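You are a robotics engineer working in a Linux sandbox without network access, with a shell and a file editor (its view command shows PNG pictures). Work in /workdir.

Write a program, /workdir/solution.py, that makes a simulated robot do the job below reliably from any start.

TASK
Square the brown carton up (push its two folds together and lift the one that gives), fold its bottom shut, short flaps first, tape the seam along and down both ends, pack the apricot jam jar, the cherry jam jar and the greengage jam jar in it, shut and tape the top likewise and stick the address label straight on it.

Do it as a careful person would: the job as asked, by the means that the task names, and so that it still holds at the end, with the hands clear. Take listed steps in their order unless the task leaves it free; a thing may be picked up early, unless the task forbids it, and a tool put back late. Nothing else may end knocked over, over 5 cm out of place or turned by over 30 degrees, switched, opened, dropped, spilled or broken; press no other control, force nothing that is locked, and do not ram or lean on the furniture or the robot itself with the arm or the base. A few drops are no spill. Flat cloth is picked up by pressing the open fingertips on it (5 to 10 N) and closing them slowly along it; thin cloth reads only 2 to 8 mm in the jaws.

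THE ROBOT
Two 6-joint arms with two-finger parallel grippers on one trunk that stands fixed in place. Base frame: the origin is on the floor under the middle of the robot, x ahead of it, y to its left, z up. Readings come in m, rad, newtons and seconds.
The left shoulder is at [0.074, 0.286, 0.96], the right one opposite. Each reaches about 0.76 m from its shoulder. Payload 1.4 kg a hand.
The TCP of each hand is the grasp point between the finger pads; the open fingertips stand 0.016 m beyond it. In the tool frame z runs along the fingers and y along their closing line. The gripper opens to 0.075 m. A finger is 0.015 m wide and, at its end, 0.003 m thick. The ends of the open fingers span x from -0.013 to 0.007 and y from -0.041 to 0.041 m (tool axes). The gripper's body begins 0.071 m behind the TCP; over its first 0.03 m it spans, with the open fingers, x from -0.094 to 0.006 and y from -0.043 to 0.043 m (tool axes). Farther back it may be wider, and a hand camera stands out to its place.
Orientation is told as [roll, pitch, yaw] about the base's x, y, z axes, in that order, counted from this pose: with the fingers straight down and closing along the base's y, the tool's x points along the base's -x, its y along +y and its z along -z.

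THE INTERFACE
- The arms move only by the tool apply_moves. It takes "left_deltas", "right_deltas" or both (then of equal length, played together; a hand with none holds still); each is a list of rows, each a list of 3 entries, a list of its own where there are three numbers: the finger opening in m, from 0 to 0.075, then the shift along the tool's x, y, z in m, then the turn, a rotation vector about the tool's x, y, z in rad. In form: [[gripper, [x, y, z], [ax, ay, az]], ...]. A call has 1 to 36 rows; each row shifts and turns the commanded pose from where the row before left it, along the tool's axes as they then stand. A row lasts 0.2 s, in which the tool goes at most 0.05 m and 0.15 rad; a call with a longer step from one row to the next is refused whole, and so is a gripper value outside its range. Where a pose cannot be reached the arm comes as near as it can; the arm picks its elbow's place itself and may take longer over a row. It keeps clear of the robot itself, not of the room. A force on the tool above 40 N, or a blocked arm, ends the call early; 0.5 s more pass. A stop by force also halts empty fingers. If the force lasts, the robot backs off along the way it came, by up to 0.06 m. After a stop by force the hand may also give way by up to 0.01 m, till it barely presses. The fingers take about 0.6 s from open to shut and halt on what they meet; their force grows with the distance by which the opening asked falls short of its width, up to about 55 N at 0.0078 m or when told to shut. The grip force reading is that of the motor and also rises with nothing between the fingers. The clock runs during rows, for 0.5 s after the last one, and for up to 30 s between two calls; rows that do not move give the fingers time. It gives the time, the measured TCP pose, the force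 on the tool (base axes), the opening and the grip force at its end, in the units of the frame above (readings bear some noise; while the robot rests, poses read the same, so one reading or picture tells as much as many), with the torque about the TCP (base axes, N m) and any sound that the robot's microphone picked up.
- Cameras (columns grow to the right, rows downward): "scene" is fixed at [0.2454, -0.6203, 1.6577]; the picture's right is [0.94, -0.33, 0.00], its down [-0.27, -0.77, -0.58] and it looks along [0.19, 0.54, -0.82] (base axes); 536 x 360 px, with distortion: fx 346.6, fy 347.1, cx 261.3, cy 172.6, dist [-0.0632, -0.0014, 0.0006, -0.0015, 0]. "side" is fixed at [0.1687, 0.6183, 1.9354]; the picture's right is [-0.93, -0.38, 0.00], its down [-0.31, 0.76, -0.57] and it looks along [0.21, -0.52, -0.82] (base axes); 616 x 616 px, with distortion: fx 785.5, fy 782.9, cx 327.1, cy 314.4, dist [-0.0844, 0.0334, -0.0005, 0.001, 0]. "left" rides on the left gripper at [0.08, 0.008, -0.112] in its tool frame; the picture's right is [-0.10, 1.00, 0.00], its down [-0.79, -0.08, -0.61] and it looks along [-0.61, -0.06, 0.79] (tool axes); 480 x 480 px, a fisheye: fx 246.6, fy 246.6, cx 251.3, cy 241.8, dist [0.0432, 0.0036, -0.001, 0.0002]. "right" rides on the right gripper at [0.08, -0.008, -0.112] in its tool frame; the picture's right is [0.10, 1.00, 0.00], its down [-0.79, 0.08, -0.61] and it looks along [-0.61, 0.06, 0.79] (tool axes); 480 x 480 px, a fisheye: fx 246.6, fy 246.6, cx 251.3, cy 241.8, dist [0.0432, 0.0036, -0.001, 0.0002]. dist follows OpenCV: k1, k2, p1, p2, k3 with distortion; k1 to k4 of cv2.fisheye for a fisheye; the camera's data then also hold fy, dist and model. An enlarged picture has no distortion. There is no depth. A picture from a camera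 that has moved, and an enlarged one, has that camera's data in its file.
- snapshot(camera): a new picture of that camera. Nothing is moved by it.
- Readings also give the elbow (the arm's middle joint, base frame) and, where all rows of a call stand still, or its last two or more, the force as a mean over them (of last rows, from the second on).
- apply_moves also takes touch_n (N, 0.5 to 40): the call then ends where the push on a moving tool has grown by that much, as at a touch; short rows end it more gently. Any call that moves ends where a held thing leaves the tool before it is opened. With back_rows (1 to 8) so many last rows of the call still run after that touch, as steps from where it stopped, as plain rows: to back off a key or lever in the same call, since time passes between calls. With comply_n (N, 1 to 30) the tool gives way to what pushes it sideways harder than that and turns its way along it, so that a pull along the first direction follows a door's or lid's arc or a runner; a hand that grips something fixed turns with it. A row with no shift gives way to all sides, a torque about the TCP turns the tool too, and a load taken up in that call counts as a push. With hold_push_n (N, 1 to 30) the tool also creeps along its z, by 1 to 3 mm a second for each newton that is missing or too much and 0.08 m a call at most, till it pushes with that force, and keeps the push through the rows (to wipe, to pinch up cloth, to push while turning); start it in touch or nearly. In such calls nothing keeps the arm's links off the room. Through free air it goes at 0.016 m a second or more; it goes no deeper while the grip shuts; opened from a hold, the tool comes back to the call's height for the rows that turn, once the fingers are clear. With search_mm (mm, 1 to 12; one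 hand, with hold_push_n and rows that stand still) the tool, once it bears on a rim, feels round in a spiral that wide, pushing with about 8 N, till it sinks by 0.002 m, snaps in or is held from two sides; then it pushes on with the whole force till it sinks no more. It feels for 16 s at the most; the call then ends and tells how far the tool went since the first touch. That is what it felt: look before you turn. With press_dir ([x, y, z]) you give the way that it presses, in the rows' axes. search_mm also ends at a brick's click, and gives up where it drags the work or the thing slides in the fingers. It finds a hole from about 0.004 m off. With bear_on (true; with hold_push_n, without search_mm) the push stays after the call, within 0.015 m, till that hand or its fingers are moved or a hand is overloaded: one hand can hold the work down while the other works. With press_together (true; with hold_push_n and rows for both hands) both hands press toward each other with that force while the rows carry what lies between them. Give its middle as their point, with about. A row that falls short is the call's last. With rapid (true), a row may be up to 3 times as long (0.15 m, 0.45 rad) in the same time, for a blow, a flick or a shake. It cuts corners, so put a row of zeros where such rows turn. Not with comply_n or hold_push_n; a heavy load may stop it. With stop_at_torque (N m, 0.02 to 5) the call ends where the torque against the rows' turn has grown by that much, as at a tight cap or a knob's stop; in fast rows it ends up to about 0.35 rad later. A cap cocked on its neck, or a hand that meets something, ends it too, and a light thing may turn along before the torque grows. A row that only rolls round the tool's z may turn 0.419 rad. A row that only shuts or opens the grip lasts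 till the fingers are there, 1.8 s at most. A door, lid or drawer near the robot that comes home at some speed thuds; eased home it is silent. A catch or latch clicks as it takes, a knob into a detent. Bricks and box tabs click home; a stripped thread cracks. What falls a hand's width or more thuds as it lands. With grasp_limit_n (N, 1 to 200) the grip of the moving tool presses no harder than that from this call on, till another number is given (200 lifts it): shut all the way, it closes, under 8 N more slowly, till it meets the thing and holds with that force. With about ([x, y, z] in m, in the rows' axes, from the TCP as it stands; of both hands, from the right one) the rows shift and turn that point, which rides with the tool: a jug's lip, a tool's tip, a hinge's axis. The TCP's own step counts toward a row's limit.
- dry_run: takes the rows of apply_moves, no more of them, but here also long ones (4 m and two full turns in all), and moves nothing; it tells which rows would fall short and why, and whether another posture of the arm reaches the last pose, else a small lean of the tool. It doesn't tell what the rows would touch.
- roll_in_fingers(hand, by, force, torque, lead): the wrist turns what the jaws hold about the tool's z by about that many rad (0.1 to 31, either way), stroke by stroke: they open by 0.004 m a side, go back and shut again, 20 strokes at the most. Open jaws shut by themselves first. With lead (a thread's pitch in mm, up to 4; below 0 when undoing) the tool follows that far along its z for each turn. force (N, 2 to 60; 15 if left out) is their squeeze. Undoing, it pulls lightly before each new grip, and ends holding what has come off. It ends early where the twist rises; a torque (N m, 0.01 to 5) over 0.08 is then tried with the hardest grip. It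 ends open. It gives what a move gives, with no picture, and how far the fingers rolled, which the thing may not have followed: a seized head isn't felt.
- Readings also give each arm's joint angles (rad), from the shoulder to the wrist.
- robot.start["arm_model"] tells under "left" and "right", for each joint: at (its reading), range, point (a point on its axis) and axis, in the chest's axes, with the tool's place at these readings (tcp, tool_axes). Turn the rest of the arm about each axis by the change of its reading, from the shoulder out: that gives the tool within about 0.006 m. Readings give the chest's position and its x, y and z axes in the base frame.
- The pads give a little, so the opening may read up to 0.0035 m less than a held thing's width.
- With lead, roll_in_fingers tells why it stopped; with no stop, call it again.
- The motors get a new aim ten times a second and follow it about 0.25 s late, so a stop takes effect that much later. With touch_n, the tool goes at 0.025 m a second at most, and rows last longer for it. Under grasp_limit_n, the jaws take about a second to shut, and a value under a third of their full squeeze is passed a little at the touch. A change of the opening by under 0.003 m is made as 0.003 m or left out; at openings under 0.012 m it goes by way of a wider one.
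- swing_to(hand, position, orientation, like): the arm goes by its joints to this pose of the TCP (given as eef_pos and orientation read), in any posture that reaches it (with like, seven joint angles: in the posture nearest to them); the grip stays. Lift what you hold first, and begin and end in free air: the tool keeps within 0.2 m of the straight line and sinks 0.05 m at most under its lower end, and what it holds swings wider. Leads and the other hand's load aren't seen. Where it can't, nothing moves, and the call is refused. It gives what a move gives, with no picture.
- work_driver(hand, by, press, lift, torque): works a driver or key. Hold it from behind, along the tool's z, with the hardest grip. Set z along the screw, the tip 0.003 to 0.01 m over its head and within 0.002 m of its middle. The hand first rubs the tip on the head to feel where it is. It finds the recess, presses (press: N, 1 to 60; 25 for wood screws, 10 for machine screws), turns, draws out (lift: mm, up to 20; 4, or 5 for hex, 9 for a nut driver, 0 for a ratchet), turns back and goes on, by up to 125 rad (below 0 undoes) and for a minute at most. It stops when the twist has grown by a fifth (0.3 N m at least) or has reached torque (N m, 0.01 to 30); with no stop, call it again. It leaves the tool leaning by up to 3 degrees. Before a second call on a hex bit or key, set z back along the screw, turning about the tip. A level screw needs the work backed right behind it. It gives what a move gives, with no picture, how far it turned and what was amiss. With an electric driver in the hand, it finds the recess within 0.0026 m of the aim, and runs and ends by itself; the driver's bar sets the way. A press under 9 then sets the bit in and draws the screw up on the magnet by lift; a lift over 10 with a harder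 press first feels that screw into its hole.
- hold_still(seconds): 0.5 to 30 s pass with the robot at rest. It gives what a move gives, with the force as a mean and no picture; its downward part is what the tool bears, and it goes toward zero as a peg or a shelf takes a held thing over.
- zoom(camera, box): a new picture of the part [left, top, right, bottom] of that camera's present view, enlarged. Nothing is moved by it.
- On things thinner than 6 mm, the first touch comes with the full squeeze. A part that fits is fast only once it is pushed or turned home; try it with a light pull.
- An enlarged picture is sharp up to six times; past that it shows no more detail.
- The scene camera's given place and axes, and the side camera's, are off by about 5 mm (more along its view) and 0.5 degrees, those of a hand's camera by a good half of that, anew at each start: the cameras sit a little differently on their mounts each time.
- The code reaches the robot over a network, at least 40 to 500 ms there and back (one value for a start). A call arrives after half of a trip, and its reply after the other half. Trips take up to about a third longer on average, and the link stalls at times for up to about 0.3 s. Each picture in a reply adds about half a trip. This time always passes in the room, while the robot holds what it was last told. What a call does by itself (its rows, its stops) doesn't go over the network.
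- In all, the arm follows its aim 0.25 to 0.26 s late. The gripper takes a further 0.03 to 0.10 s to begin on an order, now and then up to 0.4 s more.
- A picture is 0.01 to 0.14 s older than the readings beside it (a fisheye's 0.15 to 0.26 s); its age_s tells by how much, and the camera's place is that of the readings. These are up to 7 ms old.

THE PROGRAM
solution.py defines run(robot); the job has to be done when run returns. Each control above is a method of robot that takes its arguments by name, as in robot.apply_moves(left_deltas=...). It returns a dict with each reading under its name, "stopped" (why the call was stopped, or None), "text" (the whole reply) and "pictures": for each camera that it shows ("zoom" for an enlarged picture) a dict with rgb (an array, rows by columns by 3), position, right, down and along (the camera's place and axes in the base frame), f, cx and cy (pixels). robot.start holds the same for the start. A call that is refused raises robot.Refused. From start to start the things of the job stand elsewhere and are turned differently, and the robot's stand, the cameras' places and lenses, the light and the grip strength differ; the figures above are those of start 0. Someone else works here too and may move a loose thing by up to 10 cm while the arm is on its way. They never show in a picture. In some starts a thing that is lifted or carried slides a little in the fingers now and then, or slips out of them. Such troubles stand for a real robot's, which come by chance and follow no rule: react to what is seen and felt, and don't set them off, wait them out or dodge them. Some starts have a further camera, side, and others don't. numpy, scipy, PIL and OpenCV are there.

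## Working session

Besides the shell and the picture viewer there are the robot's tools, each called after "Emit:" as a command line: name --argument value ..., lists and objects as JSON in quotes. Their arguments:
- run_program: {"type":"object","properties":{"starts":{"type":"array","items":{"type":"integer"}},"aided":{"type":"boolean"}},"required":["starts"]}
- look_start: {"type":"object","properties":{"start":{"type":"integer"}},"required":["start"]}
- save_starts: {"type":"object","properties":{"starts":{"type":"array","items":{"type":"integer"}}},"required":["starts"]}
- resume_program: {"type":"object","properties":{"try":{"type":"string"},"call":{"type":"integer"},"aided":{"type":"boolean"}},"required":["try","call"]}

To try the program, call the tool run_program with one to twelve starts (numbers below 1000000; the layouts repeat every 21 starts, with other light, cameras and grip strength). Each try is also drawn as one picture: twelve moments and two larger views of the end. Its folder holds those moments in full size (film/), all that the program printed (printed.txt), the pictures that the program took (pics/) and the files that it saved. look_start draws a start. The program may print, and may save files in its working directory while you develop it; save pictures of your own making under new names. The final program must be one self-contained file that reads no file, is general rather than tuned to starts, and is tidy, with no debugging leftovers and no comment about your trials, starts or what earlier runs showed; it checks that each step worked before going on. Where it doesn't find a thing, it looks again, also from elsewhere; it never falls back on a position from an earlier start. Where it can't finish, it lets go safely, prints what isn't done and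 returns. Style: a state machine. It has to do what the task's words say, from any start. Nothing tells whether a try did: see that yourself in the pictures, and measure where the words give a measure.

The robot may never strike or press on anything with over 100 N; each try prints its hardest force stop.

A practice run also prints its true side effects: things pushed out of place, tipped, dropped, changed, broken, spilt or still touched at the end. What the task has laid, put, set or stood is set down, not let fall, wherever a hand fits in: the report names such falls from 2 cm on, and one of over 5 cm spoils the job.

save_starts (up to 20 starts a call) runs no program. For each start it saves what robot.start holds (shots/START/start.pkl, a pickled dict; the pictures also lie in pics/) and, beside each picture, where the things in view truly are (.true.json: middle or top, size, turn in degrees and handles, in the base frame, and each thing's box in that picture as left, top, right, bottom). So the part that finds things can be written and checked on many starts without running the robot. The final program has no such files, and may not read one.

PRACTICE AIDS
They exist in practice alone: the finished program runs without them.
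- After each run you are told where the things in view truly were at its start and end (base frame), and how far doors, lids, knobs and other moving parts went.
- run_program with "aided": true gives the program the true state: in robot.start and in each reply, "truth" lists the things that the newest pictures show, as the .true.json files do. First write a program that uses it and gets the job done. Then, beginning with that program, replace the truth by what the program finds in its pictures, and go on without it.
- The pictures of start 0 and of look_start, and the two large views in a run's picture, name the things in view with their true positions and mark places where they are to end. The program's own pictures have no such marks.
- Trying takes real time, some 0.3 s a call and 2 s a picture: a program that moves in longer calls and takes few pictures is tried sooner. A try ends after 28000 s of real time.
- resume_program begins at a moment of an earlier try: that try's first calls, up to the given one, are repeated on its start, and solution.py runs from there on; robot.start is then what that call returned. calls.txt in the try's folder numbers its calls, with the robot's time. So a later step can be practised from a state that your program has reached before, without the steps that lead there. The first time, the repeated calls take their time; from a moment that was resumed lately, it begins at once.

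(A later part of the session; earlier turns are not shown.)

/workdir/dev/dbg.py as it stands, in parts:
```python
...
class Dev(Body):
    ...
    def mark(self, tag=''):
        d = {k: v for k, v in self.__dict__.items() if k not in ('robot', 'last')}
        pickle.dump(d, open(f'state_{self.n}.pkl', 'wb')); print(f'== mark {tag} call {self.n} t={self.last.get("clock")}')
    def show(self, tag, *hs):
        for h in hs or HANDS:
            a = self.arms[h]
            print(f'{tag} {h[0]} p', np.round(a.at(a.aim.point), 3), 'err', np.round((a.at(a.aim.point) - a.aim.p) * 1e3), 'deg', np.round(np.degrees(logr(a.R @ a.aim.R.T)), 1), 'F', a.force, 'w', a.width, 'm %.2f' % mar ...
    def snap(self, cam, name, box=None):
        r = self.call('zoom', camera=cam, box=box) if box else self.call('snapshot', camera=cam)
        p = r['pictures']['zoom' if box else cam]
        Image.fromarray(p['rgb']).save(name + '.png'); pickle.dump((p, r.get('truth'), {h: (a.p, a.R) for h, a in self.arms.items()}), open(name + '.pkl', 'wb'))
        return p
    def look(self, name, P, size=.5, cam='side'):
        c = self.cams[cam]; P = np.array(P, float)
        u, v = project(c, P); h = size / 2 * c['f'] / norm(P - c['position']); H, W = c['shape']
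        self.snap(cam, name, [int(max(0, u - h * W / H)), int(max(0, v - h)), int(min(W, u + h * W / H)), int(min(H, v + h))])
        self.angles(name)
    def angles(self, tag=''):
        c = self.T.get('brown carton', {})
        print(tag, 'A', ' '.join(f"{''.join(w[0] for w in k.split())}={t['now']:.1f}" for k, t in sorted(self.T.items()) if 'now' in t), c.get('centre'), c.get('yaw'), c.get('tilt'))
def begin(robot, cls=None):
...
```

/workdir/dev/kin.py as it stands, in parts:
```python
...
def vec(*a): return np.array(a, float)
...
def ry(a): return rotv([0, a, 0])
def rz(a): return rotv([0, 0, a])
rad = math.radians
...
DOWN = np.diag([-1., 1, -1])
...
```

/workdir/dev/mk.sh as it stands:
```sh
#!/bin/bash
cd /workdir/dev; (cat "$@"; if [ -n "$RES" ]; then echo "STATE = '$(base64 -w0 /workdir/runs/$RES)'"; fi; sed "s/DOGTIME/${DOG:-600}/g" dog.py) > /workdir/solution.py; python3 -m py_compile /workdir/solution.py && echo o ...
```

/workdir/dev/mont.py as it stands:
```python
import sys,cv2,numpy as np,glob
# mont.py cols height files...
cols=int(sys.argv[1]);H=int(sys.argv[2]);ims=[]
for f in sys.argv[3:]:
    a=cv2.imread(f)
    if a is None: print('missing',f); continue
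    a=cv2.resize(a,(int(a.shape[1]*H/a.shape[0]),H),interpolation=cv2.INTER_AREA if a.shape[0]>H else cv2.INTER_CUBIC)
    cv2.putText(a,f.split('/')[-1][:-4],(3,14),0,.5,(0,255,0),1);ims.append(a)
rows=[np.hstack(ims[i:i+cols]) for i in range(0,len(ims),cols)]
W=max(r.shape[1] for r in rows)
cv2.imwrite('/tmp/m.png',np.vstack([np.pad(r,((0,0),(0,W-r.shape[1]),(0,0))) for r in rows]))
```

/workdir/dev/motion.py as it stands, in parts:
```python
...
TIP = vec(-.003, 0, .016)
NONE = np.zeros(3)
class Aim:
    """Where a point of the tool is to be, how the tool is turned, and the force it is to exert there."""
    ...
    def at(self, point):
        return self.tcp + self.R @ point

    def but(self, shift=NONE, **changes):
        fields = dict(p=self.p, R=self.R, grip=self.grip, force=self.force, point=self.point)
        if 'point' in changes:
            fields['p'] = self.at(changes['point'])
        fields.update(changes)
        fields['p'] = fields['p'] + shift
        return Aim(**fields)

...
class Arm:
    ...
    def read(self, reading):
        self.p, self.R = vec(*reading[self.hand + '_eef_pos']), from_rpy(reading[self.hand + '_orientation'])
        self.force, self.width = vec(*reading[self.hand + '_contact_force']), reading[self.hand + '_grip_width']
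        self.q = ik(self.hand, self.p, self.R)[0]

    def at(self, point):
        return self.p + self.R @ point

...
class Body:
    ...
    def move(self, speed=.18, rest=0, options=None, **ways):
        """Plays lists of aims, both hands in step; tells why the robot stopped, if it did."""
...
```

```bash
cd /workdir/dev; cat > e1.py <<'E'
def run(robot):
    b = begin(robot); T = b.T
    def geo():
        T = b.T; c = vec(*T['brown carton']['centre']); yaw = rad(T['brown carton']['yaw']); c[2] = .74
        e = vec(math.cos(yaw), math.sin(yaw), 0); Q = rz(yaw + math.pi/2)
        return c - e*.105, e, -Q @ X, Q
    A, e, n, Q = geo()
    P = lambda s, d, z: A + e*s + n*d + Z*z
    RL = Q @ ry(-.3) @ DOWN
    RR = lambda t: Q @ ry(-t) @ rz(math.pi/2) @ DOWN
    z0 = 0
    R = lambda d, z, t=1.15, f=NONE, s=.235, g=.06: Aim(P(s, d, z + z0), RR(t), g, f, TIP + Y*g/2)
    L = lambda z, f=NONE: Aim(P(.10, 0.01, z), RL, .075, f, TIP)
    b.move(left=[L(.12), L(.03)], right=[R(.145, .15), R(.145, .02)])
    b.move(left=L(.01, -Z*6), right=R(.145, -.003, f=-Z*2), speed=.05); b.show('down')
    z0 = b.right.at(b.right.aim.point)[2] - .74
    b.move(right=R(.142, .003), speed=.04); b.show('hover', 'right')
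    b.move(right=R(.112, .002), left=L(.01, -Z*9 + n), speed=.04); b.show('in', 'right'); b.angles()
    b.snap('right', 'a0'); b.mark()
    b.move(right=R(.115, .010, f=-n*2 + Z), speed=.04); b.show('up', 'right'); b.angles()
    b.move(right=R(.10, .009, f=-n*3 - e, s=.205), left=L(.01, -Z*9 + n*2), speed=.04); b.show('slide', 'right'); b.angles()
    b.move(right=R(.09, .007, f=-n*3 - e, s=.175), speed=.04); b.show('slide', 'right'); b.angles()
    b.snap('right', 'a1'); b.look('a2', P(.2, .05, .03), .4); b.mark()
E
DOG=200 ./mk.sh kin.py motion.py dbg.py e1.py; timeout 60 python3 mock.py 0 | tail -8
```

```text
ok
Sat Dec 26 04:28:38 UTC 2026
== mark  call 5 t=9.2
== mark  call 10 t=13.7
wall 0 s
sim time 13.699999999999998
```

Emit:
run_program --starts '[0]' --aided true

```text
start 0: the program ran to its end; ended at 14 s after 10 calls; force stops 0; side effects: parcel left is still touched; picture: runs/025_start0/film.png
truly, at the start (base frame, m): brown carton middle [0.526, 0.044, 0.742], turned -85.0 degrees; apricot jam jar middle [0.411, -0.336, 0.782], turned -78.0 degrees; brown carton inside top [0.484, 0.04, 0.819], turned -85.0 degrees; cherry jam jar middle [0.433, -0.443, 0.782], turned -78.0 degrees; greengage jam jar middle [0.505, -0.372, 0.782], turned -78.0 degrees; address label middle [0.41, 0.26, 0.815], turned -100.0 degrees; brown carton left bottom flap middle [0.441, 0.066, 0.749], turned to 0.0 degrees (shut 90.0, open 0.0); brown carton front bottom flap middle [0.44, 0.036, 0.742], turned to 0.0 degrees (shut 90.0, open 0.0); label feeder middle [0.436, 0.255, 0.777], turned -100.0 degrees; jam board middle [0.461, -0.381, 0.746], turned -78.0 degrees; brown carton back bottom flap middle [0.454, -0.113, 0.751],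 turned to 0.0 degrees (shut 90.0, open 0.0); brown carton left wall middle [0.523, 0.074, 0.749], turned to 2.0 degrees (shut 90.0, open 0.0); brown carton right bottom flap middle [0.46, -0.143, 0.744], turned to -0.0 degrees (shut 90.0, open 0.0); brown carton back wall middle [0.54, -0.106, 0.751], turned to 178.0 degrees (shut 90.0, open 0.0); brown carton left top flap middle [0.605, 0.081, 0.749], turned to 0.0 degrees (shut 90.0, open 0.0); brown carton front top flap middle [0.612, 0.052, 0.742], turned to 0.0 degrees (shut 90.0, open 0.0)
truly, at the end (base frame, m): brown carton middle [0.526, 0.044, 0.742], turned -85.0 degrees; apricot jam jar middle [0.411, -0.336, 0.782], turned -78.0 degrees; brown carton inside top [0.484, 0.04, 0.818], turned -85.0 degrees; cherry jam jar middle [0.433, -0.443, 0.782], turned -78.0 degrees; greengage jam jar middle [0.505, -0.372, 0.782], turned -78.0 degrees; address label middle [0.41, 0.26, 0.815], turned -100.0 degrees; brown carton left wall middle [0.523, 0.074, 0.748], turned to 2.0 degrees (shut 90.0, open 0.0); brown carton left bottom flap middle [0.441, 0.066, 0.748], turned to 0.0 degrees (shut 90.0, open 0.0); brown carton front bottom flap middle [0.44, 0.036, 0.742], turned to 0.1 degrees (shut 90.0, open 0.0); brown carton back bottom flap middle [0.454, -0.113, 0.751], turned to 0.0 degrees (shut 90.0, open 0.0); brown carton left top flap middle [0.605, 0.081, 0.748], turned to 0.0 degrees (shut 90.0, open 0.0); brown carton front top flap middle [0.612, 0.052, 0.742], turned to 0.0 degrees (shut 90.0, open 0.0); brown carton right bottom flap middle [0.46, -0.143, 0.744], turned to -0.0 degrees (shut 90.0, open 0.0); brown carton back wall middle [0.54, -0.106, 0.751], turned to 178.0 degrees (shut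 90.0, open 0.0); brown carton back top flap middle [0.626, -0.098, 0.751], turned to 0.5 degrees (shut 90.0, open 0.0); label feeder middle [0.436, 0.255, 0.777], turned -100.0 degrees
truly, parts that move: brown carton left bottom flap turns from 90 (shut) to 0 (open) degrees: 0 at the start, 0 to 0 on the way, 0 at the end; brown carton front bottom flap turns from 90 (shut) to 0 (open) degrees: 0 at the start, 0 to 0.1 on the way, 0.1 at the end; brown carton back bottom flap turns from 90 (shut) to 0 (open) degrees: 0 at the start, 0 to 0 on the way, 0 at the end; brown carton left wall turns from 90 (shut) to 0 (open) degrees: 2 at the start, 2 to 2 on the way, 2 at the end; brown carton right bottom flap turns from 90 (shut) to 0 (open) degrees: -0 at the start, -0 to -0 on the way, -0 at the end; brown carton back wall turns from 90 (shut) to 0 (open) degrees: 178 at the start, 178 to 178 on the way, 178 at the end; brown carton left top flap turns from 90 (shut) to 0 (open) degrees: 0 at the start, 0 to 0 on the way, 0 at the end; brown carton front top flap turns from 90 (shut) to 0 (open) degrees: 0 at the start, 0 to 0 on the way, 0 at the end
[2] None ["right hand out of reach, approached as far as the arm can: row 2 (row 2: the arm would meet the robot's body; short by 0.006 m and 0.0 rad)"]
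down l p [0.511 0.052 0.754] err [-4.  4.  4.] deg [ 0.7  1.  -0.1] F [-0.2 -0.5  6.6] w 0.0751 m 0.35
down r p [ 0.392 -0.098  0.747] err [-0.  1. 10.] deg [-0.6  0.6  0.4] F [-0.8 -1.   1.3] w 0.06 m 0.34
hover r p [ 0.397 -0.097  0.767] err [ 1.  1. 17.] deg [ 0.3 -0.3  0.1] F [ 0.6  0.2 -1.2] w 0.06 m 0.38
in r p [ 0.43  -0.092  0.771] err [ 4.  3. 23.] deg [ 0.9 -1.2 -0.2] F [-1.1 -0.7  0.6] w 0.06 m 0.41
 A bbf=0.0 btf=0.5 bw=178.0 fbf=0.1 ftf=0.0 lbf=0.0 ltf=0.0 lw=2.0 rbf=-0.0 [0.526, 0.044, 0.742] -85.0 0
== mark  call 5 t=None
up r p [ 0.431 -0.09   0.784] err [ 8.  5. 28.] deg [ 1.8 -2.5 -0.4] F [ 1.2  0.3 -0.5] w 0.06 m 0.44
 A bbf=0.0 btf=0.5 bw=178.0 fbf=0.1 ftf=0.0 lbf=0.0 ltf=0.0 lw=2.0 rbf=-0.0 [0.526, 0.044, 0.742] -85.0 0
slide r p [ 0.448 -0.052  0.791] err [13. 12. 35.] deg [ 3.6 -3.4  0.1] F [ 0.3 -1.2  1.5] w 0.06 m 0.56
 A bbf=0.0 btf=0.5 bw=178.0 fbf=0.1 ftf=0.0 lbf=0.0 ltf=0.0 lw=2.0 rbf=-0.0 [0.526, 0.044, 0.742] -85.0 0
slide r p [ 0.454 -0.035  0.786] err [11. -1. 32.] deg [ 2.5 -3.1 -1.7] F [-1.9 -5.6  1.6] w 0.06 m 0.67
 A bbf=0.0 btf=0.5 bw=178.0 fbf=0.1 ftf=0.0 lbf=0.0 ltf=0.0 lw=2.0 rbf=-0.0 [0.526, 0.044, 0.742] -85.0 0
a2 A bbf=0.0 btf=0.5 bw=178.0 fbf=0.1 ftf=0.0 lbf=0.0 ltf=0.0 lw=2.0 rbf=-0.0 [0.526, 0.044, 0.742] -85.0 0
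== mark  call 10 t=None
wall 32 s
```

```bash
cd /workdir; d=$(ls -d runs/* | tail -1); python3 dev/mont.py 3 480 $d/a0.png $d/a1.png $d/a2.png
```

```text
(no output)
```

View /tmp/m.png

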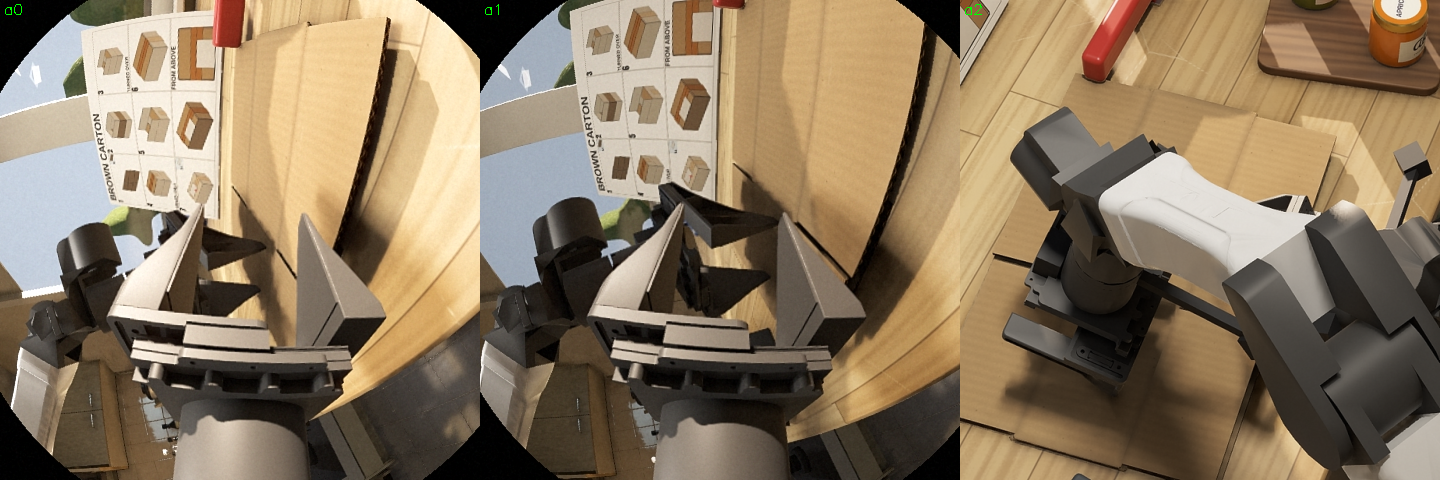

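```bash
cd /workdir/dev
python3 - <<'E'
s=open('e1.py').read()
s=s.replace("RR = lambda t: Q @ ry(-t) @ rz(math.pi/2) @ DOWN","RR = lambda t: Q @ rz(.5) @ ry(-t) @ rz(-math.pi/2) @ DOWN").replace("TIP + Y*g/2","vec(.004, -g/2, .016)")
s=s.replace("P(.10, 0.01, z), RL","P(.085, 0.0, z), RL").replace("RL = Q @ ry(-.3) @ DOWN","RL = Q @ ry(-.25) @ DOWN").replace("s=.235","s=.24")
s=s.replace("b.move(left=[L(.12), L(.03)], right=[R(.145, .15), R(.145, .02)])","b.move(left=[L(.12), L(.03)], right=[R(.145, .15).but(by_joints=True), R(.145, .02)])")
open('e1.py','w').write(s)
s=open('motion.py').read()
s=s.replace("point=self.point)\n        if 'point'","point=self.point)\n        if 'point'")
open('motion.py','w').write(s)
E
DOG=200 ./mk.sh kin.py motion.py dbg.py e1.py; timeout 60 python3 mock.py 0 | tail -8
```

```text
ok
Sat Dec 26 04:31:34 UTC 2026
!!! MARGIN line 319 run right (np.float64(0.0202209638127544), array([ 0.3 ,  0.8 ,  2.72, -1.51,  1.31,  1.45]), array([ 0.394, -0.108,  0.794]))
!!! MARGIN line 320 run right (np.float64(-0.07264329092905308), array([ 0.3 ,  0.94,  2.68, -1.61,  1.31,  1.45]), array([ 0.394, -0.108,  0.771]))
!!! MARGIN line 322 run right (np.float64(-0.058369101038283855), array([ 0.3 ,  0.93,  2.67, -1.59,  1.31,  1.45]), array([ 0.395, -0.108,  0.773]))
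!!! MARGIN line 323 run right (np.float64(-0.02696712364664866), array([ 0.29,  0.91,  2.66, -1.56,  1.3 ,  1.45]), array([ 0.401, -0.107,  0.774]))
== mark  call 5 t=9.0
== mark  call 10 t=13.7
wall 0 s
sim time 13.7
```

Emit:
run_program --starts '[0]' --aided true

```text
start 0: the program ran to its end; ended at 15 s after 10 calls; force stops 0; side effects: parcel left is still touched; parcel back bottom is still touched; parcel right bottom is still touched; parcel front bottom is still touched; picture: runs/026_start0/film.png
truly, at the start (base frame, m): brown carton middle [0.526, 0.044, 0.742], turned -85.0 degrees; apricot jam jar middle [0.411, -0.336, 0.782], turned -78.0 degrees; brown carton inside top [0.484, 0.04, 0.819], turned -85.0 degrees; cherry jam jar middle [0.433, -0.443, 0.782], turned -78.0 degrees; greengage jam jar middle [0.505, -0.372, 0.782], turned -78.0 degrees; address label middle [0.41, 0.26, 0.815], turned -100.0 degrees; brown carton left bottom flap middle [0.441, 0.066, 0.749], turned to 0.0 degrees (shut 90.0, open 0.0); brown carton front bottom flap middle [0.44, 0.036, 0.742], turned to 0.0 degrees (shut 90.0, open 0.0); label feeder middle [0.436, 0.255, 0.777], turned -100.0 degrees; jam board middle [0.461, -0.381, 0.746], turned -78.0 degrees; brown carton back bottom flap middle [0.454, -0.113, 0.751], turned to 0.0 degrees (shut 90.0, open 0.0); brown carton left wall middle [0.523, 0.074, 0.749], turned to 2.0 degrees (shut 90.0, open 0.0); brown carton right bottom flap middle [0.46, -0.143, 0.744], turned to -0.0 degrees (shut 90.0, open 0.0); brown carton back wall middle [0.54, -0.106, 0.751], turned to 178.0 degrees (shut 90.0, open 0.0); brown carton left top flap middle [0.605, 0.081, 0.749],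 turned to 0.0 degrees (shut 90.0, open 0.0); brown carton front top flap middle [0.612, 0.052, 0.742], turned to 0.0 degrees (shut 90.0, open 0.0)
truly, at the end (base frame, m): brown carton middle [0.545, 0.062, 0.742], turned -79.0 degrees; apricot jam jar middle [0.411, -0.336, 0.782], turned -78.0 degrees; brown carton inside top [0.504, 0.054, 0.818], turned -79.0 degrees; cherry jam jar middle [0.433, -0.443, 0.782], turned -78.0 degrees; greengage jam jar middle [0.505, -0.372, 0.782], turned -78.0 degrees; address label middle [0.41, 0.26, 0.815], turned -100.0 degrees; brown carton left wall middle [0.54, 0.091, 0.748], turned to 2.0 degrees (shut 90.0, open 0.0); brown carton back bottom flap middle [0.488, -0.101, 0.752], turned to -2.1 degrees (shut 90.0, open 0.0); brown carton left bottom flap middle [0.459, 0.076, 0.748], turned to 0.0 degrees (shut 90.0, open 0.0); brown carton front bottom flap middle [0.461, 0.046, 0.742], turned to 0.0 degrees (shut 90.0, open 0.0); brown carton left top flap middle [0.621, 0.106, 0.748], turned to 0.0 degrees (shut 90.0, open 0.0); brown carton front top flap middle [0.63, 0.078, 0.742], turned to 0.1 degrees (shut 90.0, open 0.0); brown carton back wall middle [0.573, -0.086, 0.751], turned to 178.0 degrees (shut 90.0, open 0.0); label feeder middle [0.436, 0.255, 0.777], turned -100.0 degrees; brown carton back top flap middle [0.658, -0.07, 0.751], turned to 0.4 degrees (shut 90.0, open 0.0); jam board middle [0.461, -0.381, 0.746], turned -78.0 degrees
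truly, parts that move: brown carton left bottom flap turns from 90 (shut) to 0 (open) degrees: 0 at the start, 0 to 0 on the way, 0 at the end; brown carton front bottom flap turns from 90 (shut) to 0 (open) degrees: 0 at the start, 0 to 0.1 on the way, 0 at the end; brown carton back bottom flap turns from 90 (shut) to 0 (open) degrees: 0 at the start, -3.3 to 0.3 on the way, -2.1 at the end; brown carton left wall turns from 90 (shut) to 0 (open) degrees: 2 at the start, 2 to 2 on the way, 2 at the end; brown carton right bottom flap turns from 90 (shut) to 0 (open) degrees: -0 at the start, -0.1 to -0 on the way, -0.1 at the end; brown carton back wall turns from 90 (shut) to 0 (open) degrees: 178 at the start, 178 to 178 on the way, 178 at the end; brown carton left top flap turns from 90 (shut) to 0 (open) degrees: 0 at the start, 0 to 0 on the way, 0 at the end; brown carton front top flap turns from 90 (shut) to 0 (open) degrees: 0 at the start, 0 to 0.1 on the way, 0.1 at the end
down l p [0.52  0.068 0.751] err [-4.  4.  1.] deg [0.4 1.1 0.1] F [ 0.3  0.6 13.3] w 0.0748 m 0.27
down r p [ 0.386 -0.103  0.732] err [-7. -0. -5.] deg [ 0.5  4.6 -0.3] F [ -6.5 -10.6  24.6] w 0.0586 m -0.07
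hover r p [ 0.387 -0.103  0.732] err [-10.  -1.  -3.] deg [ 1.   4.8 -0.3] F [ -8.1 -11.2  22.6] w 0.0589 m -0.07
in r p [ 0.419 -0.096  0.736] err [-7.  4.  2.] deg [0.3 0.8 1.5] F [-3.5 -1.5  1.2] w 0.06 m 0.07
 A bbf=0.3 btf=0.5 bw=178.0 fbf=0.1 ftf=0.0 lbf=0.0 ltf=0.0 lw=2.0 rbf=-0.1 [0.526, 0.044, 0.742] -85.0 0
== mark  call 5 t=None
up r p [ 0.42  -0.097  0.741] err [-3.  3. -1.] deg [0.2 0.4 1.2] F [-1.3  0.8 -2.4] w 0.06 m 0.08
 A bbf=-3.3 btf=0.5 bw=178.0 fbf=0.1 ftf=0.0 lbf=0.0 ltf=0.0 lw=2.0 rbf=-0.0 [0.526, 0.044, 0.742] -85.0 0
slide r p [ 0.438 -0.08   0.737] err [  3. -15.  -4.] deg [-1.3  0.3 -3.1] F [-8.5 -8.2  3.6] w 0.06 m 0.16
 A bbf=-2.4 btf=0.5 bw=178.0 fbf=0.1 ftf=0.1 lbf=0.0 ltf=0.0 lw=2.0 rbf=-0.1 [0.535, 0.051, 0.742] -82.0 0
slide r p [ 0.453 -0.059  0.736] err [ 10. -25.  -3.] deg [-2.2 -0.5 -5. ] F [ -9.3 -10.4   7.4] w 0.06 m 0.22
 A bbf=-2.2 btf=0.4 bw=178.0 fbf=0.0 ftf=0.1 lbf=0.0 ltf=0.0 lw=2.0 rbf=-0.1 [0.545, 0.062, 0.742] -79.0 0
a2 A bbf=-2.1 btf=0.4 bw=178.0 fbf=0.0 ftf=0.1 lbf=0.0 ltf=0.0 lw=2.0 [0.545, 0.062, 0.742] -79.0 0
== mark  call 10 t=None
wall 37 s
```

```bash
cd /workdir; d=$(ls -d runs/* | tail -1); python3 dev/mont.py 3 480 $d/a0.png $d/a1.png $d/a2.png
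```

```text
(no output)
```

View /tmp/m.png

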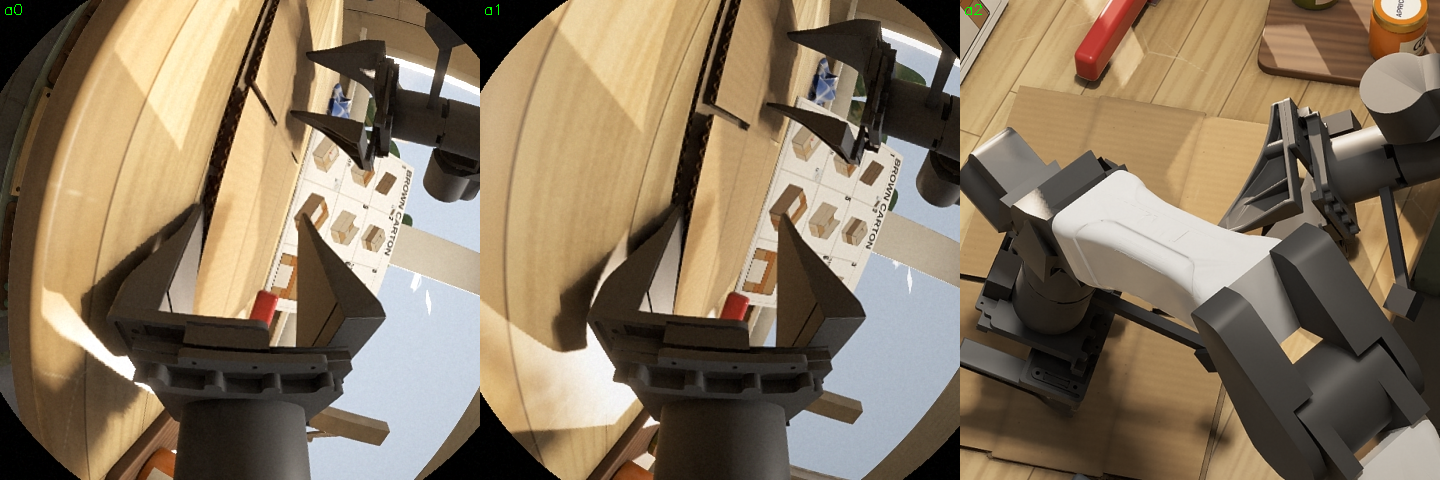

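```bash
cd /workdir; ls; ls dev; cat dev/motion.py
```

```text
__pycache__
dev
pics
runs
shots
solution.py
start0
bot0.py
dbg.py
dog.py
e1.py
e2.py
kin.py
mk.sh
mock.py
mont.py
motion.py
off.py
reg.py

HANDS = ('left', 'right')
DEAD_BAND = vec(.007, .021, .017, .018, .017, .014)
SAG = vec(0, 0, .003, 0, 0, 0)
STIFFNESS = vec(80, 80, 80, 10, 10, 10)
TIP = vec(-.003, 0, .016)
NONE = np.zeros(3)


class Aim:
    """Where a point of the tool is to be, how the tool is turned, and the force it is to exert there."""
    def __init__(self, p, R, grip=None, force=NONE, point=NONE, by_joints=False):
        self.p, self.R, self.grip = np.array(p, float), R, grip
        self.force, self.point, self.by_joints = np.array(force, float), np.array(point, float), by_joints

    @property
    def tcp(self):
        return self.p - self.R @ self.point

    def at(self, point):
        return self.tcp + self.R @ point

    def but(self, shift=NONE, **changes):
        fields = dict(p=self.p, R=self.R, grip=self.grip, force=self.force, point=self.point)
        if 'point' in changes:
            fields['p'] = self.at(changes['point'])
        fields.update(changes)
        fields['p'] = fields['p'] + shift
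        return Aim(**fields)

    def toward(self, other, t, hand):
        force = self.force + (other.force - self.force) * t
        grip = self.grip if other.grip is None else other.grip
        if other.by_joints:
            q0, q1 = ik(hand, self.tcp, self.R)[0], ik(hand, other.tcp, other.R)[0]
            p, R, _ = fk(hand, q0 + (q1 - q0) * t)
            return Aim(p + R @ other.point, R, grip, force, other.point)
        p0 = self.at(other.point)
        return Aim(p0 + (other.p - p0) * t, self.R @ rotv(logr(self.R.T @ other.R) * t), grip, force, other.point)


class Arm:
    """Turns aims into commands that make up for the joints' friction and softness."""
    def __init__(self, hand, reading):
        self.hand = hand
        self.read(reading)
        self.aim = Aim(self.p, self.R, min(self.width, .075))
        self.sent = (self.p, self.R)
        self.q_aim = self.q
        self.lag, self.trim = np.zeros(6), np.zeros(6)
        self.load = None

    def read(self, reading):
        self.p, self.R = vec(*reading[self.hand + '_eef_pos']), from_rpy(reading[self.hand + '_orientation'])
        self.force, self.width = vec(*reading[self.hand + '_contact_force']), reading[self.hand + '_grip_width']
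        self.q = ik(self.hand, self.p, self.R)[0]

    def at(self, point):
        return self.p + self.R @ point

    def command(self, aim):
        q = ik(self.hand, aim.tcp, aim.R)[0]
        self.lag = np.clip(self.lag + (q - self.q_aim) / .003, -1, 1)
        self.aim, self.q_aim = aim, q
        torque = np.zeros(6)
        if aim.force.any():
            torque += jacobian(self.hand, q, aim.p).T @ aim.force
        if self.load is not None:
            weight, centre = self.load
            torque += jacobian(self.hand, q, aim.at(centre)).T @ (Z * weight)
        q = q + DEAD_BAND * self.lag - SAG + self.trim + torque / STIFFNESS
        return fk(self.hand, np.clip(q, SEND_LO, SEND_HI))[:2]

    def row_to(self, pose, grip):
        (p0, R0), self.sent = self.sent, pose
        return [float(np.clip(grip, 0, .075)), (R0.T @ (pose[0] - p0)).tolist(), logr(R0.T @ pose[1]).tolist()]

    def rebase(self, poses, why):
        """After a stop the command is the measured pose, or lies on the path as far along as the tool got."""
        best = None
        if 'measured' in why:
            best, poses = (0, (self.p, self.R)), []
        for (p0, R0), (p1, R1) in zip(poses, poses[1:]):
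            for t in np.linspace(0, 1, 11):
                p, R = p0 + (p1 - p0) * t, R0 @ rotv(logr(R0.T @ R1) * t)
                miss = norm(p - self.p) + .1 * norm(logr(R.T @ self.R))
                if best is None or miss < best[0]:
                    best = miss, (p, R)
        self.sent = best[1]
        self.aim, self.q_aim = Aim(self.p, self.R, self.aim.grip), self.q


SEND_LO, SEND_HI = LO + vec(.01, .01, .3, .008, .01, .01), HI - .008


class Body:
    """Both arms."""
    def __init__(self, robot):
        self.robot = robot
        self.arms = {hand: Arm(hand, robot.start) for hand in HANDS}
        self.left, self.right = self.arms['left'], self.arms['right']
        self.heard = ''

    def call(self, name, **args):
        reply = getattr(self.robot, name)(**args)
        if 'left_eef_pos' in reply:
            for arm in self.arms.values():
                arm.read(reply)
        return reply

    def move(self, speed=.18, rest=0, options=None, **ways):
        """Plays lists of aims, both hands in step; tells why the robot stopped, if it did."""
        ways = {hand: [way] if isinstance(way, Aim) else list(way) for hand, way in ways.items() if way is not None}
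        count = max(len(way) for way in ways.values())
        knots = {hand: [self.arms[hand].aim] for hand in ways}
        lengths = []
        for k in range(count):
            length = 0.
            for hand, way in ways.items():
                a = knots[hand][-1]
                goal = way[min(k, len(way) - 1)]
                b = goal.but(grip=a.grip if goal.grip is None else goal.grip, by_joints=goal.by_joints)
                knots[hand].append(b)
                middle = a.toward(b, .5, hand)
                length = max(length, norm(middle.tcp - a.tcp) + norm(b.tcp - middle.tcp), norm(logr(a.R.T @ b.R)) / 3.3,
                             norm(b.force - a.force) / 300, .02 * speed if b.grip != a.grip else 0)
            lengths.append(max(length, 1e-4))
        marks = np.concatenate([[0], np.cumsum(lengths)])
        rows = max(1, math.ceil(marks[-1] / (.2 * speed) + .7))
        pace = np.minimum(1, .55 * np.minimum(np.arange(1, rows + 1), np.arange(rows, 0, -1) * .8))
        poses = {hand: [self.arms[hand].sent] for hand in ways}
        grips = {hand: [] for hand in ways}
        for s in list(np.cumsum(pace) / pace.sum() * marks[-1]) + [marks[-1]] * rest:
            k = min(int(np.searchsorted(marks, s - 1e-9)), count) - 1
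            t = min(1., (s - marks[k]) / lengths[k])
            aims = {hand: knots[hand][k].toward(knots[hand][k + 1], t, hand) for hand in ways}
            new = {hand: self.arms[hand].command(aims[hand]) for hand in ways}
            old = {hand: poses[hand][-1] for hand in ways}
            parts = max(1, *(math.ceil(max(norm(new[h][0] - old[h][0]) / .0495, norm(logr(old[h][1].T @ new[h][1])) / .149)) for h in ways))
            for hand in ways:
                (p0, R0), (p1, R1) = old[hand], new[hand]
                for i in range(1, parts + 1):
                    poses[hand].append((p0 + (p1 - p0) * i / parts, R0 @ rotv(logr(R0.T @ R1) * i / parts)))
                    grips[hand].append(aims[hand].grip)
        total = len(next(iter(grips.values())))
        size = math.ceil(total / math.ceil(total / 36))
        for first in range(0, total, size):
            args = {hand + '_deltas': [self.arms[hand].row_to(pose, grip) for pose, grip in
                                       zip(poses[hand][first + 1:first + size + 1], grips[hand][first:])] for hand in ways}
            reply = self.call('apply_moves', **args, **(options or {}))
            if reply['stopped']:
                for hand in HANDS if 'measured' in reply['stopped'] else ways:
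                    self.arms[hand].rebase(poses.get(hand, [])[first:first + size + 1], reply['stopped'])
                return reply['stopped']
        return None

    def settle(self, *hands, tries=2, within=.002):
        """Trims the commands until the hands, in free air, read as aimed."""
        for _ in range(tries):
            off = [self.arms[hand] for hand in hands
                   if norm(self.arms[hand].at(self.arms[hand].aim.point) - self.arms[hand].aim.p) > within
                   or norm(logr(self.arms[hand].R.T @ self.arms[hand].aim.R)) > 6 * within]
            if not off:
                return
            for arm in off:
                error = arm.q_aim - arm.q
                big = np.abs(error) > .003
                turned = big & (error * arm.lag < 0)
                arm.trim += np.where(big & (turned | (np.abs(arm.lag) > .9)), .8 * error, 0)
                arm.lag = np.where(big, np.sign(error), arm.lag)
            self.move(rest=1, **{arm.hand: arm.aim for arm in off})
```

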